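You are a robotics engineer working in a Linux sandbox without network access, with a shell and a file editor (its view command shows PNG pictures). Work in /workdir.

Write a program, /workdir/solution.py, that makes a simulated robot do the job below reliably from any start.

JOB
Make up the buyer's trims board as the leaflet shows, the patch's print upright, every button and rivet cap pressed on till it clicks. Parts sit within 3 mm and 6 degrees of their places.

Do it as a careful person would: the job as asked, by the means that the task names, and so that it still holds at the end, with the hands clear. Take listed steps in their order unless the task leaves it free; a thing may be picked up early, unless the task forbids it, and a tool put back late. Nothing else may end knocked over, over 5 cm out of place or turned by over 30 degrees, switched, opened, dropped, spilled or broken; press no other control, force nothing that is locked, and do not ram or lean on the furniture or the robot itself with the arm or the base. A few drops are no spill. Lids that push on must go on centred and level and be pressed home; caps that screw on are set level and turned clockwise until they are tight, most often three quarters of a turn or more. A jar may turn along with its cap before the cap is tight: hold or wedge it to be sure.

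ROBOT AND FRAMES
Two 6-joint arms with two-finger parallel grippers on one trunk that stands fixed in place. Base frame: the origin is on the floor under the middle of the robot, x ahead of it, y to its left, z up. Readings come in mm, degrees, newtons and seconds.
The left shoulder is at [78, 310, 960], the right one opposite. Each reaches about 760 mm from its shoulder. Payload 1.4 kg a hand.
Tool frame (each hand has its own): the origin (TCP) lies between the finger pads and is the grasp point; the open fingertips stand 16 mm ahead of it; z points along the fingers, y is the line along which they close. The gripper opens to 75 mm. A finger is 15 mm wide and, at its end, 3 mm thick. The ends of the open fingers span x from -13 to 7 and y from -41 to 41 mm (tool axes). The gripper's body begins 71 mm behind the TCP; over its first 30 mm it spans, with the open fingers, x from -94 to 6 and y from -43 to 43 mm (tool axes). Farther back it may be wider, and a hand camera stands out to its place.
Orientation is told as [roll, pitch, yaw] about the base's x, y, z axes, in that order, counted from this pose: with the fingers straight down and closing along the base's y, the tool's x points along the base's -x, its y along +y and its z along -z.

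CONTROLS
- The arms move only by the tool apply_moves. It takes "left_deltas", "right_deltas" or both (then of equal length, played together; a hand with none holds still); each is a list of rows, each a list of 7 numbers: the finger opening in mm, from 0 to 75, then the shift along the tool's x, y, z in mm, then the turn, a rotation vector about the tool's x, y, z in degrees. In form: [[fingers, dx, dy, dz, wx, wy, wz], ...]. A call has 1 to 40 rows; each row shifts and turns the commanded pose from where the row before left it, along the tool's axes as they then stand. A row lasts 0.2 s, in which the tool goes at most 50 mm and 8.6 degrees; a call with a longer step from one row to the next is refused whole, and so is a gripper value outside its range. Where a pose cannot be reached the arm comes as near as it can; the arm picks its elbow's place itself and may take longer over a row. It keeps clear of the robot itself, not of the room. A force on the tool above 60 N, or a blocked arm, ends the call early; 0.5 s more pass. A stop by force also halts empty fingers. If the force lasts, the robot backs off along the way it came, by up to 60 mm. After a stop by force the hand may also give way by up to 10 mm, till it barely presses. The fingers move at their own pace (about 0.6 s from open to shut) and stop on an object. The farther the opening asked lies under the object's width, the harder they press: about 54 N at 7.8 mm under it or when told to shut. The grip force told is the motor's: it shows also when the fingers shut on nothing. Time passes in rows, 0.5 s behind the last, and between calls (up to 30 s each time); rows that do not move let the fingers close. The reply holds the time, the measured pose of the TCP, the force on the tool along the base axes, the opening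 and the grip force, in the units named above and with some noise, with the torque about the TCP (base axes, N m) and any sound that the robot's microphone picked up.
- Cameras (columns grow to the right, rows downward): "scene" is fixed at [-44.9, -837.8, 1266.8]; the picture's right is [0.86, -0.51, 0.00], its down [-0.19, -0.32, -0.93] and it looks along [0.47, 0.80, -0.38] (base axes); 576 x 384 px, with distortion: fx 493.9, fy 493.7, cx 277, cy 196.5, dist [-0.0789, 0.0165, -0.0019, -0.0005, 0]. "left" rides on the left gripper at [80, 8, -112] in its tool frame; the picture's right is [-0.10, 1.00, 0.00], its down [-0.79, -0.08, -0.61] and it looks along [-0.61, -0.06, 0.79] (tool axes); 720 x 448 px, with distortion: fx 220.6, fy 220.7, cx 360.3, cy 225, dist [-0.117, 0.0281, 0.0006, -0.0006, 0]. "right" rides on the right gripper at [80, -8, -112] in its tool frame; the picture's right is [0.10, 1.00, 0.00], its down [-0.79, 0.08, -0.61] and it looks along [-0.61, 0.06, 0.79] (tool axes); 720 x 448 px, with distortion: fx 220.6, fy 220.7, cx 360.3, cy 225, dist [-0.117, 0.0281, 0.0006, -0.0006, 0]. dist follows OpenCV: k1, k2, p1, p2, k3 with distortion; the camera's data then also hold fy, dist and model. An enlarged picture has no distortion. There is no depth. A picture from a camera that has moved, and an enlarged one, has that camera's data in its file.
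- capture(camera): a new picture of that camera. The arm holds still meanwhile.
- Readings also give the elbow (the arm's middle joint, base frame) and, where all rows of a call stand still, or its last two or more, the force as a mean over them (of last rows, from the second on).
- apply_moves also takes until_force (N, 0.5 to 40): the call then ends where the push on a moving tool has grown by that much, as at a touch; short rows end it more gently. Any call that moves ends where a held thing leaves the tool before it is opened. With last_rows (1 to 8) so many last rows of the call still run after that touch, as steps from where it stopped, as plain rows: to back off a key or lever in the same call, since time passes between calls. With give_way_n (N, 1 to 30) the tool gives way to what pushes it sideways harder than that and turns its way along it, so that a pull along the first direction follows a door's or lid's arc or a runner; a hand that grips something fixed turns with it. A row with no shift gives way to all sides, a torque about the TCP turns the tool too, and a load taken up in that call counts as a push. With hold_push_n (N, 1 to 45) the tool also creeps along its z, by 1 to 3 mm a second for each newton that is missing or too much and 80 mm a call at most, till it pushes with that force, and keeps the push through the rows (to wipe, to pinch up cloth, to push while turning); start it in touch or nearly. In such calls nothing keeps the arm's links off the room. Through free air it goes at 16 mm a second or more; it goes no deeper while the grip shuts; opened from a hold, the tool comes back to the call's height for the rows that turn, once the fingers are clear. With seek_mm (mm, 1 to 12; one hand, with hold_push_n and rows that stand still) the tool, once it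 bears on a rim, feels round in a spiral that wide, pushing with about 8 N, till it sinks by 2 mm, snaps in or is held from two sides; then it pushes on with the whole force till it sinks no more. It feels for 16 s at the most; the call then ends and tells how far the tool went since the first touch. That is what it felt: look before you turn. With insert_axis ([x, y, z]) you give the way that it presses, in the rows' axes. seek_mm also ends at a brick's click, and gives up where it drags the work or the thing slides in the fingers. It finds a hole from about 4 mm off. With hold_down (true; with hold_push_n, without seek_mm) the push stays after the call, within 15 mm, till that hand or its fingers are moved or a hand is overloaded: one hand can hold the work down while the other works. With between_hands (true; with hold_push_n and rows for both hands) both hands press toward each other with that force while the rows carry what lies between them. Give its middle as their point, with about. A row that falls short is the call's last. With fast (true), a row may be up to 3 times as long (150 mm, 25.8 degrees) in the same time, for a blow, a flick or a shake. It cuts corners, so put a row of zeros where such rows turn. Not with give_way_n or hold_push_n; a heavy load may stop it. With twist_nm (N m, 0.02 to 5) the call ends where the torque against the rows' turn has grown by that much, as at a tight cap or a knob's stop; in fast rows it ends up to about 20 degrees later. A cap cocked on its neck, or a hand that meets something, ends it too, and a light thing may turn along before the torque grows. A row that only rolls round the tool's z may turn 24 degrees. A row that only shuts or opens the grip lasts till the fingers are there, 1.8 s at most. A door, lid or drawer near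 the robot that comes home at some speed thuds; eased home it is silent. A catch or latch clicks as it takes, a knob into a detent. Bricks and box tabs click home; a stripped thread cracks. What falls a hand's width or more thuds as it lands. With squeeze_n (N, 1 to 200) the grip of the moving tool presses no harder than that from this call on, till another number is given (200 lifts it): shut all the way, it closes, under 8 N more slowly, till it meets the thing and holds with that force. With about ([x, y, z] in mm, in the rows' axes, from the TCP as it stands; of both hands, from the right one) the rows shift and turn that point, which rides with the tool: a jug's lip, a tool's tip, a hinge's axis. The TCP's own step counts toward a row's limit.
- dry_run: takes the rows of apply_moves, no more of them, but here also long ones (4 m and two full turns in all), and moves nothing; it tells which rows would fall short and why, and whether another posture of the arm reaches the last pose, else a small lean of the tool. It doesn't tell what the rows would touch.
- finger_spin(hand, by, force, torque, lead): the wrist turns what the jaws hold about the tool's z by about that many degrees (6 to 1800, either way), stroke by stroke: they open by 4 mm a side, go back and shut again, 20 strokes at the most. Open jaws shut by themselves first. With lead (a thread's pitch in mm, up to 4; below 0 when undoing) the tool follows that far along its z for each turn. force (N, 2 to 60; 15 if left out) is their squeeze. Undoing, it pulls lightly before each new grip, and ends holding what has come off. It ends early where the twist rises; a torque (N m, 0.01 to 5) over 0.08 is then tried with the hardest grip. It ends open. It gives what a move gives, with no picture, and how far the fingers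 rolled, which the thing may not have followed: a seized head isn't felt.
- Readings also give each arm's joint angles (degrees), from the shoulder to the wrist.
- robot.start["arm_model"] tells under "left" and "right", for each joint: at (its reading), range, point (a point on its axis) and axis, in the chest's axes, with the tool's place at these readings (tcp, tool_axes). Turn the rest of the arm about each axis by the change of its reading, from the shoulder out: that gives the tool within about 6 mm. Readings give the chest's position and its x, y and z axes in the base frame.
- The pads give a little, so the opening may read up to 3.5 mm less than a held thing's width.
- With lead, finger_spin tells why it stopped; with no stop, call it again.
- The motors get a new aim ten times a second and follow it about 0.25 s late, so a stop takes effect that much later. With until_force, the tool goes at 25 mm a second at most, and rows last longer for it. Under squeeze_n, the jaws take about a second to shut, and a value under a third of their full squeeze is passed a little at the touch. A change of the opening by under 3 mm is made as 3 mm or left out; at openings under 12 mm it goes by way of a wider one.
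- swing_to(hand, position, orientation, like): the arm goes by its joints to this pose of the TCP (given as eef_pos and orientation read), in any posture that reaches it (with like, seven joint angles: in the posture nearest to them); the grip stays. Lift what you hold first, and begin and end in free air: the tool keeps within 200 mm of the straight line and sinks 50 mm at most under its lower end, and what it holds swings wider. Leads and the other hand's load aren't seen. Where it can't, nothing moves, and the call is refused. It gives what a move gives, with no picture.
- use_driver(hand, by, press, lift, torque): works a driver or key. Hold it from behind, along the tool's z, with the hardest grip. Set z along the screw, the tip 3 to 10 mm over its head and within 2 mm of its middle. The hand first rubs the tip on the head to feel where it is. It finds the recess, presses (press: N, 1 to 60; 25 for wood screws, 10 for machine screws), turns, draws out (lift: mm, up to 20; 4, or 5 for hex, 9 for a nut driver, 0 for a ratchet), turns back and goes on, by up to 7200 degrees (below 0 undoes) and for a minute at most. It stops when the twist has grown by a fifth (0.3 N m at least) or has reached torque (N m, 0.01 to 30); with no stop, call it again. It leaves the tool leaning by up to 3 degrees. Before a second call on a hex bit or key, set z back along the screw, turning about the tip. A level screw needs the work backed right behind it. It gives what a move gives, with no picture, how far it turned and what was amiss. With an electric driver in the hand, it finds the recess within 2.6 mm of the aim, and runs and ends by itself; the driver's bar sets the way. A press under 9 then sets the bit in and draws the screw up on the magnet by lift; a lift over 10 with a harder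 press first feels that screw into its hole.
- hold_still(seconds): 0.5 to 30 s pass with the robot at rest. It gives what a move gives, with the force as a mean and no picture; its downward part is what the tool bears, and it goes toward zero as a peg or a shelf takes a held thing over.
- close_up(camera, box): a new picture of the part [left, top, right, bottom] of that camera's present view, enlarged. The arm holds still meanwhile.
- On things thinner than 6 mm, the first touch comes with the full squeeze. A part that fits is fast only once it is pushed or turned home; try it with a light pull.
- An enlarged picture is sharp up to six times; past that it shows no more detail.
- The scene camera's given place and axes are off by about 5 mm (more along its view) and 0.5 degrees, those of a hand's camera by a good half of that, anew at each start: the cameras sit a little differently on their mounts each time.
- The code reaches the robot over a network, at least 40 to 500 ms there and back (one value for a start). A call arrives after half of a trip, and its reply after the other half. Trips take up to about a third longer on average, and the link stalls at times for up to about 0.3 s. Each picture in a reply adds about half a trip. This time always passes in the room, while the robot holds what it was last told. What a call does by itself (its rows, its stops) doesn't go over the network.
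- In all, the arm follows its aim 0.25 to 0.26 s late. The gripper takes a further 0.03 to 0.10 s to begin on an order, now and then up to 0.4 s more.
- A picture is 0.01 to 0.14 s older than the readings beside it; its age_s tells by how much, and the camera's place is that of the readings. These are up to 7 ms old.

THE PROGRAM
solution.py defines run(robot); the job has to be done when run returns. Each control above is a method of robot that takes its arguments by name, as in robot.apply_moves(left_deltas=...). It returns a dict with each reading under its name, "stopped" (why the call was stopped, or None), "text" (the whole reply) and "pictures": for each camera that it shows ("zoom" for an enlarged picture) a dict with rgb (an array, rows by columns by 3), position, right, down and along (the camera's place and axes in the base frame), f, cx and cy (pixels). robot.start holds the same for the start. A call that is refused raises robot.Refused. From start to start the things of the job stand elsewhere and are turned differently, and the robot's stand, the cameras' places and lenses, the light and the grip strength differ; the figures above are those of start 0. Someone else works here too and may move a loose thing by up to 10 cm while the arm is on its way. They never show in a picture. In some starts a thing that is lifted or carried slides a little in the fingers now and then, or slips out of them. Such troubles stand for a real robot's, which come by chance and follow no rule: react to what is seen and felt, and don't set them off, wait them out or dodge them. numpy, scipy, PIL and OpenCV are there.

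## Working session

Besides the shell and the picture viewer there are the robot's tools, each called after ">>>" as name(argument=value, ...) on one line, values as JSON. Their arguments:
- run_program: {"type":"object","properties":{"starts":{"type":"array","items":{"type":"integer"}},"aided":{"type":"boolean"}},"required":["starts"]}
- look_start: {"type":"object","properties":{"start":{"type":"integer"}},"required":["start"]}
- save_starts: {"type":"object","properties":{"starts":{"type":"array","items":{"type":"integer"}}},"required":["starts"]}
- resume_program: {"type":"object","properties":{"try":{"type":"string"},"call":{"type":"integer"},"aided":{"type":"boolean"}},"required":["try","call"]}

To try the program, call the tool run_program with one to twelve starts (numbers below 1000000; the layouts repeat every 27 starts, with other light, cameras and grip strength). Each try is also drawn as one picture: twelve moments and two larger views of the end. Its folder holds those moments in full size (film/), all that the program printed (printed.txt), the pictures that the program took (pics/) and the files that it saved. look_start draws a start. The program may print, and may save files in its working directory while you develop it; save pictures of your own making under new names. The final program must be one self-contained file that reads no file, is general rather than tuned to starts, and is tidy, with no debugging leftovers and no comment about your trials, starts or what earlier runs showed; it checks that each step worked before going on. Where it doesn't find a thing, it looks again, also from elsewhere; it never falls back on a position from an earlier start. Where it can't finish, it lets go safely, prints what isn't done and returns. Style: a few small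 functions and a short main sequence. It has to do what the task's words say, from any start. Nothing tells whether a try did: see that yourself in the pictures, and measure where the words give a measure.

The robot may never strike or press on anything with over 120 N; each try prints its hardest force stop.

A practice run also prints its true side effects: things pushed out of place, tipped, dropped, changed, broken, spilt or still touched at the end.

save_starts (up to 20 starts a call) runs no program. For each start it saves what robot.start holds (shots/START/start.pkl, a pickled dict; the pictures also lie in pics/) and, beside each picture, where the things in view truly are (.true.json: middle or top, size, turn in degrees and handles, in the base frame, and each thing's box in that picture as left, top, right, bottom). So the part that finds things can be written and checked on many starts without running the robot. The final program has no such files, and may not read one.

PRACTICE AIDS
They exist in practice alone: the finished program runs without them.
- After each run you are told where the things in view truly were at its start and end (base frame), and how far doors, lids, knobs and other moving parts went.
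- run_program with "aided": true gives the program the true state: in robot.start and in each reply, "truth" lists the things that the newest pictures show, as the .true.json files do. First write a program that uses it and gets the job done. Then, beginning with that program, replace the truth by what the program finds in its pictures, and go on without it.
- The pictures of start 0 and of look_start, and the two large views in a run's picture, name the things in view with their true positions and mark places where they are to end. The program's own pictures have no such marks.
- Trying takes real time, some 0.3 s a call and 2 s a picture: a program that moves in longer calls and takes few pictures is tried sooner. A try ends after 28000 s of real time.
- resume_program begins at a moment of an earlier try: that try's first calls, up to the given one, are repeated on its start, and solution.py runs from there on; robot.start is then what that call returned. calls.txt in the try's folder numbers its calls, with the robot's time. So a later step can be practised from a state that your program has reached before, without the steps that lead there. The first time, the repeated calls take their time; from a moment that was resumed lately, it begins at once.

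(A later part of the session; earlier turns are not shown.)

View /tmp/a.png

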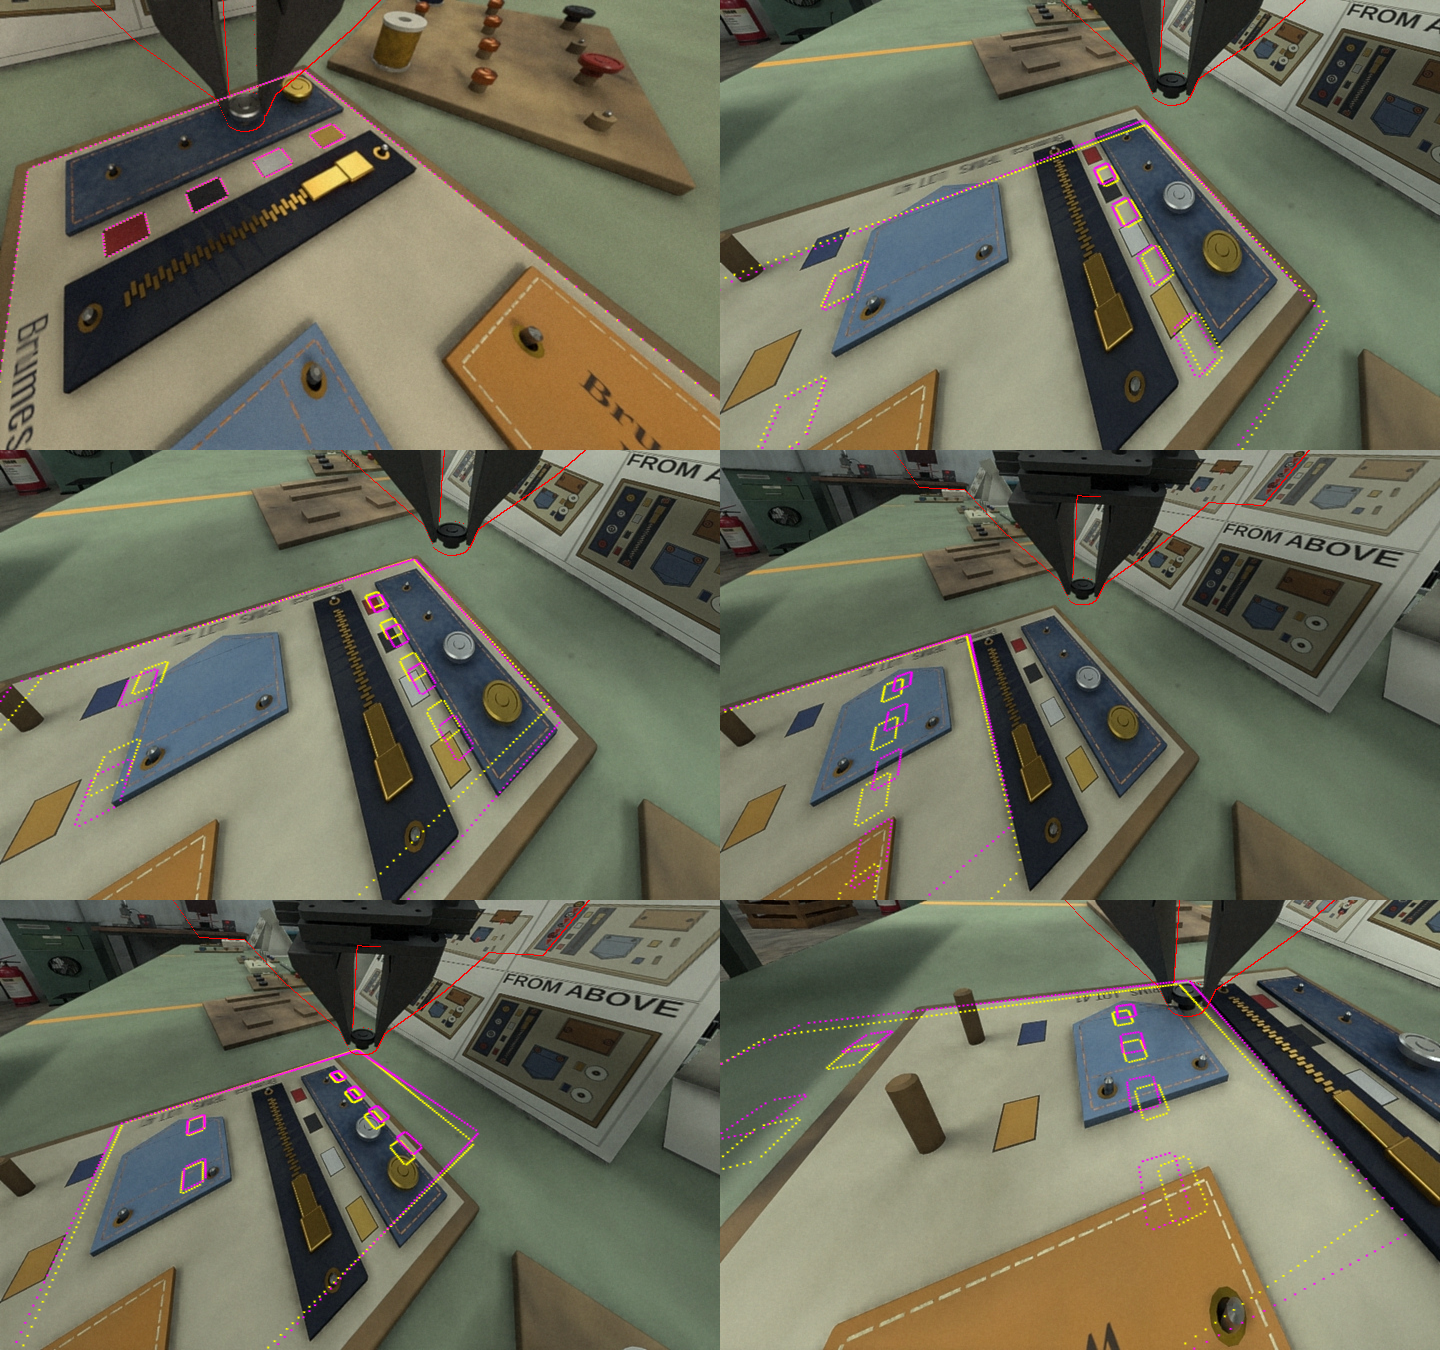

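```bash
cd /workdir && wc -l src/* && cat src/a_geom.py src/b_shapes.py
```

```text
   94 src/a_geom.py
  128 src/b_shapes.py
  219 src/c_vision.py
  207 src/d_arm.py
  193 src/e_handle.py
  498 src/f_job.py
 1339 total
"""Makes up the trims board: samples over the pins, then buttons, spools and rivet caps.

The arms read their poses only roughly, so every fine move is measured in the hand's own
camera: outlines of known shape are fitted to the picture, both of what the hand holds and
of where it is to go. Poses are 4 x 4 matrices; lengths are in mm and angles in degrees.
"""
import contextlib
import copy
import functools
import itertools

import cv2
import numpy as np
from scipy.ndimage import median_filter
from scipy.spatial.transform import Rotation

UP = np.array([0.0, 0.0, 1.0])


class Trouble(Exception):
    """A step did not work."""


class Lost(Exception):
    """The job cannot go on."""


# ---------------------------------------------------------------- geometry

def turn(vector):
    return Rotation.from_rotvec(np.radians(vector)).as_matrix()


def turn_of(matrix):
    return np.degrees(Rotation.from_matrix(matrix[:3, :3]).as_rotvec())


def pose(place=(0, 0, 0), yaw=0.0, axes=None):
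    result = np.eye(4)
    result[:3, :3] = turn(UP * yaw) if axes is None else axes
    result[:3, 3] = place
    return result


def inverse(frame):
    return np.linalg.inv(frame)


def carry(frame, points):
    return np.asarray(points, float) @ frame[:3, :3].T + frame[:3, 3]


def shifted(frame, by):
    return pose(by) @ frame


def part_of(step, share):
    return pose(step[:3, 3] * share, axes=turn(turn_of(step) * share))


def yaw_of(frame):
    return np.degrees(np.arctan2(-frame[0, 1], frame[1, 1]))


def slope_of(frame):
    return np.degrees(np.arccos(np.clip(frame[2, 2], -1, 1)))


def levelled(frame):
    return pose(frame[:3, 3], yaw_of(frame))


def length(vector):
    return np.linalg.norm(vector, axis=-1)


def unit(vector):
    return vector / np.maximum(length(vector), 1e-9)[..., None]


def rectangle(width, height, x=0.0, y=0.0):
    return np.array([(-1, -1), (1, -1), (1, 1), (-1, 1)]) * (width / 2, height / 2) + (x, y)


def circle(radius, count, x=0.0, y=0.0):
    angles = np.linspace(0, 2 * np.pi, count, endpoint=False)
    return np.c_[np.cos(angles), np.sin(angles)] * radius + (x, y)


def at_height(points, z):
    points = np.asarray(points, float)
    return np.concatenate([points, np.full(points.shape[:-1] + (1,), float(z))], -1)


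# ---------------------------------------------------------------- what the things look like

def tone(rgb):
    """Brightness and two hue coordinates, which shade and shadow change little."""
    rgb = np.asarray(rgb, np.float32) + 10
    total = rgb.sum(-1)
    red, green, blue = np.moveaxis(rgb, -1, 0)
    return np.stack([np.log(total), (red - green) / total, (green - blue) / total], -1)


def likeness(tones, reference, spread):
    return 1 / (1 + (((tones - reference) / spread) ** 2).sum(-1) ** 2)


class Shape:
    """An outline of one main colour; the origin lies in its bottom face."""

    def __init__(self, name, outline, height, colour, spread):
        self.name, self.outline, self.height = name, np.asarray(outline, float), height
        self.tone, self.spread = tone(colour), np.array(spread, np.float32)
        self.radius = length(self.outline).max()
        self.width = np.ptp(self.outline, axis=0).min()
        self.limp, self.tilt_slack, self.firm_part = False, 5.0, self


class Slab(Shape):
    """A flat thing. Insets are outlines of other colours on its top; marks tell its ends apart."""
    round, stitched, least_match, squeeze, grip_point = False, False, 0.0, 25, UP * 2

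    def __init__(self, name, outline, height, colour, spread, insets=(), marks=()):
        super().__init__(name, outline, height, colour, spread)
        self.marks, self.level = np.array(marks, float), height
        self.cloud = np.vstack([at_height(outline, 0), at_height(outline, height)])
        edges = []
        for polygon in [self.outline] + [inset[::-1] for inset in insets]:
            outer = polygon is self.outline
            for a, b in zip(polygon, np.roll(polygon, -1, 0)):
                count = max(1, int(length(b - a) / (2.5 if outer else 1.5)))
                edges += [(*(a + (b - a) * k / (count + 1)), *unit(b - a), outer) for k in range(1, count + 1)]
        edges = np.array(edges)
        self.points = at_height(edges[:, :2], height)
        self.tangents = at_height(edges[:, 2:4], 0)
        self.outer = edges[:, 4] > 0

    def contour(self, eye):
        """The edges seen from eye: points, the feet of side faces under them, and tangents."""
        side_seen = ((eye - self.points) * np.cross(self.tangents, UP)).sum(1) > 0
        return self.points, self.points - np.outer(side_seen & self.outer, UP * self.height), self.tangents


class Turned(Shape):
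    """A round thing, given from the top down by convex profiles of (radius, height) pairs."""
    round, least_match, squeeze, holes, grip_yaws = True, 0.12, 45, np.zeros((1, 3)), (0, 50, -50)

    def __init__(self, name, profiles, grip_height, colour, spread):
        radius, height = np.vstack(profiles).max(0)
        super().__init__(name, circle(radius, 24), height, colour, spread)
        self.bodies = [np.vstack([at_height(circle(r, 90), z) for r, z in profile]) for profile in profiles]
        tall = height > 2 * radius
        self.cloud, self.level = np.vstack(self.bodies[:1] if tall else self.bodies), height - 1
        self.grip_point, self.tilt_slack = UP * grip_height, 5.0 if tall else 0.01

    def contour(self, eye):
        def flattened(points):
            return np.float32((points - eye) @ np.c_[across, np.cross(across, sight)] / ((points - eye) @ sight)[:, None])

        sight = unit(UP * self.level - eye)
        across = unit(np.cross(sight, [0.01, 0.02, 1]))
        nearer, edges = [], []
        for body in self.bodies:
            hull = body[cv2.convexHull(flattened(body), returnPoints=False).ravel()]
            hull = np.vstack([hull, hull[:1]])
            way = np.r_[0, np.cumsum(length(np.diff(flattened(hull), axis=0)))]
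            stops = np.linspace(0, way[-1], 72, endpoint=False)
            rim = np.stack([np.interp(stops, way, column) for column in hull.T], 1)
            seen = [all(cv2.pointPolygonTest(other, point.tolist(), False) < 0 for other in nearer) for point in flattened(rim)]
            edges.append(np.c_[rim, unit(np.roll(rim, -1, 0) - np.roll(rim, 1, 0))][seen])
            nearer.append(flattened(hull))
        edges = np.vstack(edges)
        return edges[:, :3], edges[:, :3], edges[:, 3:]


class Handle:
    """Something firm on a stand, by which the fingers can slide it."""
    round, limp, squeeze = False, False, 18

    def __init__(self, grip_point, width, grip_yaws):
        self.grip_point, self.width, self.grip_yaws = np.array(grip_point, float), width, grip_yaws
        self.height = grip_point[2] + 4


def sample(name, outline, colour, spread, holes, marks=()):
    shape = Slab(name, outline, 4, colour, spread, [circle(3.72, 12, x, y) for x, y in holes], marks)
    shape.holes, shape.stitched, shape.least_match = at_height(holes, 0), True, 0.33
    shape.grip_yaws = (90, -90) if np.ptp(shape.outline[:, 0]) == shape.width else (0, 180)
    return shape


def hem_of(shape, start):
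    """The end of a limp sample that stays flat while the fingers arch its middle."""
    hem, keep = copy.copy(shape), shape.points[:, 1] > start
    hem.points, hem.tangents, hem.outer = shape.points[keep], shape.tangents[keep], shape.outer[keep]
    return hem


SWATCHES = [(-64, 60), (-64, 24), (-64, -12), (-64, -48), (70, -6), (70, -54)]
BOARD = Slab("trims board", rectangle(242, 176), 0, (175, 167, 142), (0.45, 0.035, 0.05),
             [rectangle(11.23, 17.23, x, y) for x, y in SWATCHES], SWATCHES)
REST = Slab("sample rest", rectangle(225, 190), 9, (130, 105, 75), (1.0, 0.045, 0.07))
TRAY = Slab("rivet board", rectangle(200, 180), 9, (130, 105, 75), (1.0, 0.045, 0.07))
FLY = sample("fly", rectangle(40, 150), (60, 76, 104), (0.8, 0.06, 0.08), [(0, 54), (0, 18), (0, -18), (0, -54)])
ZIP = sample("zip", rectangle(28, 150), (28, 30, 42), (0.6, 0.06, 0.09), [(0, 67), (0, -67)],
             [(x, y) for x in (-4.5, 4.5) for y in (46, 50, 54)])
PATCH = sample("patch", rectangle(75, 50), (145, 98, 58), (0.9, 0.05, 0.06), [(-28.5, 0), (28.5, 0)],
               [(side * x, y) for side in (-1, 1) for x in range(11, 18) for y in (2.5, 3.5, 4.5)])
POCKET = sample("pocket", [(0, -42), (28, -27), (28, 27), (-28, 27), (-28, -27)], (98, 120, 150),
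                (0.7, 0.05, 0.07), [(-19, 18), (19, 18)])
POCKET.limp, POCKET.grip_point, POCKET.firm_part = True, np.array([0, -10.5, 2]), hem_of(POCKET, 10)
PIN, CAPPED_PIN = (Handle((3, -6, height), 12, range(0, 360, 15)) for height in (5.5, 9.3))
BLOCK = Handle((62.5, -39, 15), 37, (0, 90, 180, 270))
BUTTON_PROFILE = [[(8.7, 10.9)], [(8.65, 10.85), (9.5, 10.1)], [(9.45, 10), (9.5, 6.6), (5, 0)]]
GOLD = Turned("gold button", BUTTON_PROFILE, 8.3, (170, 140, 35), (0.9, 0.08, 0.12))
SILVER = Turned("silver button", BUTTON_PROFILE, 8.3, (155, 160, 160), (0.9, 0.04, 0.05))
BLACK = Turned("black button", BUTTON_PROFILE, 8.3, (45, 47, 50), (0.9, 0.05, 0.06))
RED = Turned("red button", BUTTON_PROFILE, 8.3, (165, 45, 40), (0.9, 0.2, 0.08))
CAP = Turned("rivet cap", [[(6, 0), (6, 5.7), (5.3, 6.5), (4, 7), (2.4, 8.2)]], 5.3, (165, 90, 45), (1.1, 0.12, 0.08))
SPOOL = Turned("spool", [[(13.5, 32.9), (13.5, 36)], [(12.5, 3), (12.5, 33)], [(13.5, 0), (13.5, 3)]], 28,
               (215, 220, 215), (0.6, 0.035, 0.04))
```

```bash
cd /workdir && cat src/c_vision.py
```

```text
# ---------------------------------------------------------------- seeing

class View:
    """An enlarged picture and the pose of the camera that took it."""

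    def __init__(self, picture, camera):
        self.rgb = cv2.GaussianBlur(np.float32(picture["rgb"]), (0, 0), 0.7)
        self.focal, self.middle = picture["f"], np.array([picture["cx"], picture["cy"]])
        self.camera = camera
        self.free = np.ones(self.rgb.shape[:2], np.float32)

    def project(self, points):
        local = carry(inverse(self.camera), points)
        return self.focal * local[..., :2] / np.maximum(local[..., 2:], 1) + self.middle

    def colours(self, pixels):
        return cv2.remap(self.rgb, np.float32(pixels), None, cv2.INTER_LINEAR, borderMode=cv2.BORDER_REPLICATE)

    def shows(self, pixels):
        return cv2.remap(self.free, np.float32(pixels), None, cv2.INTER_NEAREST) > 0

    def without(self, hulls):
        """The same view, leaving out what lies behind the hull of each set of points."""
        result = copy.copy(self)
        result.free = self.free.copy()
        for points in hulls:
            cv2.fillConvexPoly(result.free, cv2.convexHull(np.int32(self.project(points).clip(-9000, 9000))), 0)
        return result


def edge_field(tones, shown, blur):
    """Strength and direction of the edges in a top view, as two channels of doubled angle."""
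    scaled = cv2.GaussianBlur(tones / np.float32([0.25, 0.04, 0.05]), (0, 0), 0.6)
    dy, dx = np.gradient(scaled, axis=(0, 1))
    xx, yy, xy = (dx * dx).sum(-1), (dy * dy).sum(-1), (dx * dy).sum(-1)
    weight = cv2.erode(np.float32(shown), np.ones((3, 3))) / (xx + yy + 0.12)
    return [cv2.GaussianBlur(part * weight, (0, 0), blur) * blur for part in (xx - yy, 2 * xy)]


def search(view, shape, guess, reach, twist, count=1):
    """Level poses near the guess where edges and colour suit the shape, the best first."""
    cell = np.clip(shape.width / 16, 0.8, 4)
    band = min(shape.width / 4, 14) / cell
    eye = view.camera[:3, 3] - guess[:3, 3]
    slant = np.outer(shape.level - shape.cloud[:, 2], eye[:2] / max(eye[2] - shape.level, 40))
    half = int((shape.radius + length(slant).max()) / cell + band + 2)
    steps = np.arange(-int(reach / cell) - half, int(reach / cell) + half + 1) * cell
    grid = np.stack(np.meshgrid(steps, steps), -1)
    pixels = view.project(at_height(grid, shape.level) + guess[:3, 3])
    tones, shown = tone(view.colours(pixels)), view.shows(pixels)
    like = np.float32(np.where(shown, likeness(tones, shape.tone, shape.spread * 1.6), 0.5))
    field = edge_field(tones, shown, band / 3)
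    stride = np.degrees(band * cell / shape.radius) * 0.7
    turns = 0 if shape.round else int(twist / stride)
    best, best_yaw = np.zeros(like.shape), np.zeros(like.shape)
    for yaw in yaw_of(guess) + np.arange(-turns, turns + 1) * stride:
        inside = np.zeros((2 * half + 1,) * 2, np.uint8)
        corners = ((shape.cloud @ turn(UP * yaw).T)[:, :2] + slant) / cell + half
        cv2.fillConvexPoly(inside, cv2.convexHull(np.int32(corners * 16)), 1, shift=4)
        inner, outer = ((side > 0) & (cv2.distanceTransform(side, cv2.DIST_L2, 3) <= band)
                        for side in (inside, 1 - inside))
        within, around = (cv2.filter2D(like, -1, np.float32(side / side.sum())) for side in (inner, outer))
        dy, dx = np.gradient(cv2.GaussianBlur(np.float32(inside), (0, 0), 0.8))
        edges = sum(cv2.filter2D(part, -1, kernel / (dx * dx + dy * dy).sum())
                    for part, kernel in zip(field, (dx * dx - dy * dy, 2 * dx * dy)))
        score = within * (edges + within - around)
        best_yaw[score > best] = yaw
        best = np.maximum(best, score)
    best[length(grid) > reach] = 0
    found = []
    while len(found) < count and best.max() > 0.1:
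        peak = np.unravel_index(best.argmax(), best.shape)
        found.append(pose(guess[:3, 3] + at_height(grid[peak], 0), best_yaw[peak]))
        best[length(grid - grid[peak]) < shape.width * 0.8] = 0
    return found


def steepness(lines, step):
    return length(np.gradient(lines, axis=1)) / min(step, 1.5)


def slab_edges(shape, upper, lower, seen, step, band):
    """Scores the places along the lines where the slab's own colour ends, and their sharpness."""
    own = np.median(tone(upper[seen, :band]), axis=(0, 1)) if seen.any() else shape.tone
    before = np.float32([[1] * band + [0] * (band + 1)]) / band
    within = cv2.filter2D(likeness(tone(upper), own, shape.spread), -1, before)
    beyond = cv2.filter2D(likeness(tone(lower), own, shape.spread), -1, before[:, ::-1])
    sharp = sum(np.log1p((steepness(lines, step) / (2 + 0.04 * lines.mean(-1))) ** 2) for lines in (upper, lower))
    return (within - beyond) / 2 + np.tanh(sharp / 4) * (within - beyond / 2), sharp


def glossy_edges(lines, step):
    """Scores crisp steps whatever their colours, and passes over the soft rims of highlights."""
    sharp = steepness(lines, step)
    crisp = sharp / (0.7 + cv2.GaussianBlur(sharp, (0, 1), 5 / step))
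    return np.tanh((crisp - 0.8).clip(0)), sharp


def common_shift(score, normals, offsets, span):
    """The one shift of the whole contour that scores best, as its part along each normal."""
    steps = offsets[abs(offsets) <= span]
    shifts = np.stack(np.meshgrid(steps, steps), -1).reshape(-1, 2)
    parts = shifts[length(shifts) <= span] @ normals.T
    columns = np.int32((parts - offsets[0]) / (offsets[1] - offsets[0]) + 0.5)
    return parts[score[np.arange(len(score)), columns].sum(1).argmax()]


def find_edges(view, shape, frame, reach):
    """For each contour point in sight: the point, the edge nearest to it, its normal, and if one is there."""
    points, feet, tangents = shape.contour(carry(inverse(frame), view.camera[:3, 3]))
    pixels = view.project(carry(frame, points))
    along = unit(view.project(carry(frame, points + 0.1 * tangents)) - pixels)
    normals = np.c_[-along[:, 1], along[:, 0]]
    side = ((view.project(carry(frame, feet)) - pixels) * normals).sum(1)
    scale = view.focal / length(frame[:3, 3] - view.camera[:3, 3])
    span = max(reach * scale, 2.0)
    step = max(0.5, span / (40 if shape.round else 16))
    band = int(max(0.6 * span, 1.1 * scale, 2.0) / step)
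    half = int(span / step) + band
    offsets = np.arange(-half, half + 1) * step
    upper = pixels[:, None] + offsets[:, None] * normals[:, None]
    lower = upper + (side[:, None] * normals)[:, None]
    shown = view.shows(upper) & view.shows(lower)
    seen = shown[:, abs(offsets) <= max(2.0, step)].all(1)
    if shape.round:
        score, sharp = glossy_edges(view.colours(lower), step)
        remoteness = (offsets - common_shift(score * shown, normals, offsets, span)[:, None]) / 2.5
    else:
        lines = np.array([view.colours(upper), view.colours(lower)])
        if shape.stitched:
            lines[:, shape.outer] = median_filter(lines[:, shape.outer], (1, 1, int(1.2 * scale / step) * 2 + 1, 1), mode="nearest")
        score, sharp = slab_edges(shape, *lines, seen, step, band)
        remoteness = offsets / span
    rows = np.arange(len(points))
    rough = ((score + 0.02) * np.exp(-0.5 * remoteness ** 2) * (abs(offsets) <= span)).argmax(1)
    peak = (sharp * (abs(offsets - offsets[rough, None]) <= 1.5)).argmax(1).clip(2, len(offsets) - 3)
    around = peak[:, None] + np.arange(-2, 3)
    weights = sharp[rows[:, None], around]
    weights = weights - 0.9 * weights.min(1, keepdims=True) + 1e-6
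    offset = (offsets[around] * weights).sum(1) / weights.sum(1)
    there = (score[rows, rough] > 0.2) & shown[rows, peak]
    return points[seen], (pixels + offset[:, None] * normals)[seen], normals[seen], there[seen]


def fit(view, shape, guess, frame, reach, slack):
    """Fits the contour to the view, starting at frame. Slack tells how far, in mm and degrees, the guess may be off.

    Returns the pose and the share of the contour in sight that lies on an edge.
    """
    count, firmness = 30, 1 / np.r_[slack[:3], np.radians(slack[3:])] ** 2
    for span in np.geomspace(reach, 0.7, 3 + int(2 * np.log2(reach))):
        contour, pixels, normals, there = find_edges(view, shape, frame, span)
        count = max(count, 0.7 * len(contour))
        for tolerance in span * np.array([1, 0.6, 0.35, 0.25]):
            points = carry(frame, contour)
            expected = view.project(points)
            slope = np.stack([((view.project(points + 0.01 * axis) - expected) * normals).sum(1) * 100
                              for axis in np.eye(3)], 1)
            miss = ((pixels - expected) * normals).sum(1)
            weight = there / (1 + (miss / np.maximum(tolerance * length(slope), 0.7)) ** 2) ** 2
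            slope = np.c_[slope, np.cross(points - frame[:3, 3], slope)]
            moved = np.r_[frame[:3, 3] - guess[:3, 3], np.radians(turn_of(frame @ inverse(guess)))]
            pull = firmness * max(len(weight) / 30, 1)
            change = np.linalg.solve(slope.T @ (slope * weight[:, None]) + np.diag(pull), slope.T @ (weight * miss) - pull * moved)
            frame = pose(frame[:3, 3] + change[:3], axes=turn(np.degrees(change[3:])) @ frame[:3, :3])
    return frame, (weight > 0.15).sum() / max(len(weight), count)


def best_fit(view, shape, guess, reach, slack, covers=()):
    """Fits again from elsewhere and more widely till nearly all of the contour lies on edges. Covers ride on the shape."""
    best = guess, -1
    for widening, rise in ((1, 0), (1.7, None), (0.4, 0), (1, 3), (1, -3), (3, 0), (1, None)):
        start = best[0] if rise is None else shifted(guess, UP * rise)
        trial = fit(view.without(carry(start, points) for points in covers), shape, guess, start, min(reach * widening, 14), slack)
        plausible = abs(trial[0] - guess)[2, 3] < 1.5 * slack[2] + 5 and slope_of(inverse(guess) @ trial[0]) < 18
        if plausible and trial[1] > best[1] + 0.02 and colour_match(view, shape, trial[0]) >= shape.least_match:
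            best = trial
        if best[1] > 0.87:
            break
    return best


def mark_contrast(view, shape, frame):
    """How much the marks of the thing at this pose stand out from its plain top, from 0 to 1; middling if hidden."""
    plain = np.median(view.colours(view.project(carry(frame, shape.points * (0.8, 0.8, 1)))[None]), axis=1)
    pixels = view.project(carry(frame, at_height([shape.marks], shape.height)))
    shown = view.shows(pixels)
    if shown.mean() < 0.5:
        return 0.35
    return np.tanh(3 * length(view.colours(pixels) - plain)[shown].mean() / length(plain[0] + 1))


def right_way_round(view, shape, frame):
    """The pose, or the pose turned by half, whichever puts the shape's marks on other colours."""
    if shape.round or not len(shape.marks):
        return frame
    return max(frame, frame @ pose(yaw=180), key=lambda way: mark_contrast(view, shape, way))


def colour_match(view, shape, frame):
    """How much the top of the thing at this pose has its own colour, from 0 to 1."""
    top = np.vstack([at_height(shape.outline * share, shape.height) for share in (0.4, 0.6, 0.8)])
    return likeness(tone(view.colours(view.project(carry(frame, top))[None])), shape.tone, shape.spread * 1.6).mean()


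def fingertip(view, tip, inside):
    """The direction in which the camera sees the end of the finger that covers the point inside."""
    (u, v), ahead = np.int32(view.project(inside)), view.project(tip + (1, 0, 0)) - view.project(tip)
    grey = view.rgb.max(-1)
    dark = grey < 0.75 * grey[v - 10:v + 11, u - 10:u + 11].max() + 0.25 * np.median(grey)
    labels = cv2.connectedComponents(cv2.morphologyEx(np.uint8(dark), cv2.MORPH_OPEN, np.ones((7, 7))))[1]
    pixels = np.argwhere(labels == labels[v, u])[:, ::-1]
    reach = pixels @ unit(ahead)
    end = pixels[reach > reach.max() - 8].mean(0)
    return view.camera[:3, :3] @ unit(np.r_[end - view.middle, view.focal])
```

```bash
cd /workdir && cat src/d_arm.py
```

```text
# ---------------------------------------------------------------- the arms

LINKS = np.array([20, 264, 252.2, 74, 0, 0])
JOINT_AXES = np.eye(3)[[2, 1, 1, 1, 2, 0]]
JOINT_RANGES = np.array([(-145, 145), (-175, 27), (0, 170), (-70, 101), (-85, 85), (-117, 117)]).T
JOINT_STIFFNESS = np.array([80, 80, 80, 10, 10, 10]) * 1000 * np.radians(1) ** 2
FINGERS_DOWN = np.diag([-1.0, 1, -1])
WRIST_TO_TOOL = pose((166.3, 0, -44), axes=turn((0, 90, 0)))
TIP = np.array([6.0, 0, 15.5])
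OPEN = 75.0
HAND_CORNERS = np.array([(x, side * y, z, 1) for side in (-1, 1)
                         for x, y, z in ((97, 25, -95), (97, 25, -129), (7, 50, -71), (-94, 50, -71), (0, 41, 16))]).T
PLATFORM = np.array([[172.0], [452.0], [865.0]])


def line(start, end, step):
    way = inverse(start) @ end
    count = int(max(length(way[:3, 3]) / step, length(turn_of(way)) / 8) + 0.999)
    return [start @ part_of(way, k / count) for k in range(1, count + 1)]


def hand_axes(yaw, tilt):
    """The tool's axes with the fingers leaning forward and closing along a level line."""
    return turn(UP * yaw) @ turn((0, -tilt, 0)) @ FINGERS_DOWN


def camera_pose(picture):
    axes = Rotation.from_matrix(np.transpose([picture[key] for key in ("right", "down", "along")]))
    return pose(picture["position"], axes=axes.as_matrix())


class Arm:
    """One arm with its camera. `read` is the tool's pose by the motors, `tool` the same set level by the camera."""

    def __init__(self, robot, side):
        self.robot, self.side = robot, side
        self.base = np.add(robot.start["chest position"], (60, 300 if side == "left" else -300, 0))
        self.lens = robot.start["pictures"][side]
        self.clicks, self.clicked = 0, False
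        self.note(robot.start)
        self.mount = self.told_mount = inverse(self.read) @ camera_pose(self.lens)
        self.aim, self.lean, self.opening = self.read, np.eye(4), OPEN
        self.trail = np.zeros(6)
        self.load = self.held = None

    @property
    def tool(self):
        return self.read @ self.lean

    def listen(self, reply):
        """Counts the snaps that were heard to take, less those that popped open again."""
        heard = reply["text"].partition("heard")[2].partition("\n")[0]
        change = heard.count("snap") + heard.count("click") - heard.count("pop")
        if change:
            self.clicks, self.clicked = self.clicks + change, change > 0
        return reply

    def note(self, reply):
        angles = Rotation.from_euler("xyz", reply[self.side + "_orientation"], degrees=True)
        self.read = pose(reply[self.side + "_eef_pos"], axes=angles.as_matrix() @ FINGERS_DOWN)
        self.width, self.force = reply[self.side + "_grip_width"], np.array(reply[self.side + "_contact_force"])
        self.listen(reply)
        if reply["stopped"]:
            self.aim = self.read
            raise Trouble(f"the {self.side} arm {reply['stopped']}")

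    def pose_at(self, joints):
        frame = pose(self.base)
        for angle, axis, link in zip(joints, JOINT_AXES, LINKS):
            frame = frame @ pose(axes=turn(axis * angle)) @ pose((link, 0, 0))
        return frame @ WRIST_TO_TOOL

    def joints_for(self, tool):
        """Joint angles for one or many tool poses, and the arm's stretch from shoulder to wrist."""
        wrist = tool @ inverse(WRIST_TO_TOOL)
        x, y, z = (wrist[..., :3, 3] - self.base).T
        swivel = np.arctan2(y, x)
        relative = Rotation.from_rotvec(np.multiply.outer(-swivel, UP)) * Rotation.from_matrix(wrist[..., :3, :3])
        pitch, wag, roll = relative.as_euler("YZX").T
        out, down = np.hypot(x, y) - LINKS[0] - LINKS[3] * np.cos(pitch), -z - LINKS[3] * np.sin(pitch)
        stretch, (upper, fore) = np.hypot(out, down), LINKS[1:3]
        elbow = np.arccos(np.clip((stretch ** 2 - upper ** 2 - fore ** 2) / (2 * upper * fore), -1, 0.98))
        shoulder = np.arctan2(down, out) - np.arctan2(fore * np.sin(elbow), upper + fore * np.cos(elbow))
        return np.degrees([swivel, shoulder, elbow, pitch - shoulder - elbow, wag, roll]), stretch

    def leeway(self, tool):
        """About how many mm the poses lie inside the arm's range and clear of the robot's platform."""
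        (_, shoulder, elbow, wrist, _, roll), stretch = self.joints_for(tool)
        clear = (abs(tool @ HAND_CORNERS)[:, :3] - PLATFORM).max(1).min(1)
        return np.min([clear, 508 - stretch, 3 * (26 - shoulder), 3 * (150 - elbow), 3 * (99 - wrist), 3 * (113 - abs(roll))], 0)

    def bearing(self, aim, force):
        """The command under which the soft joints exert this force at the given pose."""
        joints = self.joints_for(aim)[0]
        slopes = np.array([(self.pose_at(joints + step) - self.pose_at(joints - step))[:3, 3] for step in np.eye(6) / 2])
        return self.pose_at(joints + slopes @ force / JOINT_STIFFNESS)

    def follow(self, aims, rest=1):
        """Plays the commanded poses, one a row, as far as the joints allow."""
        rows = []
        for goal in aims + [aims[-1] if aims else self.aim] * rest:
            goal = self.pose_at(self.joints_for(goal)[0].clip(*JOINT_RANGES))
            for aim in line(self.aim, goal, 45) or [goal]:
                step = inverse(self.aim) @ aim
                rows.append(np.r_[self.opening, step[:3, 3], turn_of(step)].tolist())
                self.aim = aim
        for first in range(0, len(rows), 40):
            self.note(self.robot.apply_moves(**{self.side + "_deltas": rows[first:first + 40]}))

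    def check_reach(self, *aims):
        if self.leeway(np.array(aims)).min() < -6:
            raise Trouble(f"the {self.side} arm cannot reach there")

    def rise(self, height):
        free = shifted(self.aim, UP * min(height, 15))
        self.follow(line(self.aim, free, 3) + line(free, shifted(self.aim, UP * height), 12))

    def grip(self, opening, squeeze=200):
        self.opening = float(opening)
        rows = [[self.opening, 0, 0, 0, 0, 0, 0]] * 3
        self.note(self.robot.apply_moves(**{self.side + "_deltas": rows}, squeeze_n=squeeze))

    def travel(self, tool):
        aim = tool @ inverse(self.lean)
        angles = Rotation.from_matrix(aim[:3, :3] @ FINGERS_DOWN).as_euler("xyz", degrees=True)
        try:
            reply = self.robot.swing_to(hand=self.side, position=aim[:3, 3].tolist(), orientation=angles.tolist())
        except self.robot.Refused:
            say('  no swing')
            return self.follow(line(self.aim, aim, 25))
        self.aim = aim
        self.note(reply)
        self.follow([])

    def come_down(self, tool, height=12.0):
        """Reaches the pose with every joint turning the same way each time, so that friction repeats."""
        aim = self.pose_at(self.joints_for(tool @ inverse(self.lean))[0] + self.trail)
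        above = shifted(aim, UP * height)
        self.check_reach(aim, above)
        joints = self.joints_for(above)[0]
        ways = np.where(self.joints_for(aim)[0] - joints < -0.02, -1, 1)
        wound = self.pose_at(joints - 1.5 * ways)
        clear = shifted(self.aim, UP * max(above[2, 3] - self.aim[2, 3], 0))
        self.follow(line(self.aim, clear, 8) + line(clear, wound, 15) + [wound] * 2
                    + [self.pose_at(joints - part * ways) for part in (1, 0.5, 0)] + line(above, aim, 2), 2)

    def learn_trail(self, share):
        """Notes how far the joints have come to rest behind their command."""
        lag = self.joints_for(self.aim)[0] - self.joints_for(self.read)[0]
        _dump_lag(self.side, lag)
        if abs(lag).max() > 4:
            raise Trouble(f"something is in the way of the {self.side} hand")
        self.trail += share * (lag.clip(-2, 2) - self.trail)

    def look(self, points):
        """An enlarged view of the points, with the gripper masked out."""
        lens = self.lens
        size = np.array(lens["rgb"].shape[1::-1])
        matrix = np.array([[lens["f"], 0, lens["cx"]], [0, lens.get("fy", lens["f"]), lens["cy"]], [0, 0, 1]])
        local = carry(inverse(self.tool @ self.mount), points)
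        rays = at_height(np.clip(local[:, :2] / np.maximum(local[:, 2:], 1), -2, 2), 1)
        pixels = cv2.projectPoints(rays, np.zeros(3), np.zeros(3), matrix, lens.get("dist"))[0][:, 0].clip(0, size)
        half = np.maximum(np.ptp(pixels, axis=0) / 2, size / 12)
        middle = ((pixels.min(0) + pixels.max(0)) / 2).clip(half, size - half)
        box = np.r_[middle - half, middle + half].round().astype(int).tolist()
        picture = self.listen(self.robot.close_up(camera=self.side, box=box))["pictures"]["zoom"]
        self.read = camera_pose(picture) @ inverse(self.told_mount)
        return View(picture, self.tool @ self.mount).without(carry(self.tool, piece) for piece in self.gripper())

    def gripper(self):
        """Convex pieces that enclose the fingers and the gripper's body, in the tool's frame."""
        sections = [(16, -5, 2.5), (-3, -21, 6), (-45, -60, 32), (-75, -95, 45)]
        pieces = [[(x, y, z) for x in (8, -95) for y in (-70, 70) for z in (-68, -130)]]
        for side in (-1, 1):
            rings = [[(x, side * (self.width / 2 + y), z) for x in (7, back) for y in (0, thick)]
                     for z, back, thick in sections]
            pieces += [low + high for low, high in zip(rings, rings[1:])]
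        return pieces

    def level(self, frame):
        """Takes the thing's plane as level, corrects `tool` for it and returns the thing's corrected pose."""
        pivot = pose(self.tool[:3, 3])
        correction = pivot @ pose(axes=turn(np.degrees(np.cross(frame[:3, 2], UP)))) @ inverse(pivot)
        self.lean = inverse(self.read) @ correction @ self.tool
        return correction @ frame

    def calibrate(self):
        """Finds where the camera truly sits from the open fingertips, seen against changing backgrounds."""
        tips = [TIP + (0, side * (self.width / 2 + 2.15), 0) for side in (-1, 1)]
        brightest, errors = [0, 0], []
        for yaw, tilt in zip((0, 14, -14, 7, -7, 25, -25, 35, -35), (2, 9, 16, 23, 30, 5, 12, 20, 27)):
            self.travel(pose(self.base + (230, 0, 20), axes=hand_axes(yaw, tilt)))
            planes = []
            for k, tip in enumerate(tips):
                view = self.look(carry(self.tool, [tip]))
                view.rgb = brightest[k] = np.maximum(view.rgb, brightest[k])
                view.camera = self.mount
                ray = fingertip(view, tip, tip * (0, 1.02, -0.5))
                planes.append(np.eye(3) - np.outer(ray, ray))
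            offsets = np.concatenate([plane @ (tip - self.mount[:3, 3]) for plane, tip in zip(planes, tips)])
            error, miss = np.linalg.lstsq(np.vstack(planes), offsets, rcond=None)[:2]
            errors.append(error)
            say('calib', error, miss)
            if len(errors) > 3 and np.ptp(errors[-3:], axis=0).max() < 0.7 and miss[0] < 2 and length(error) < 18:
                self.mount = shifted(self.mount, error)
                return
        raise Trouble(f"the {self.side} fingertips were not found")
```

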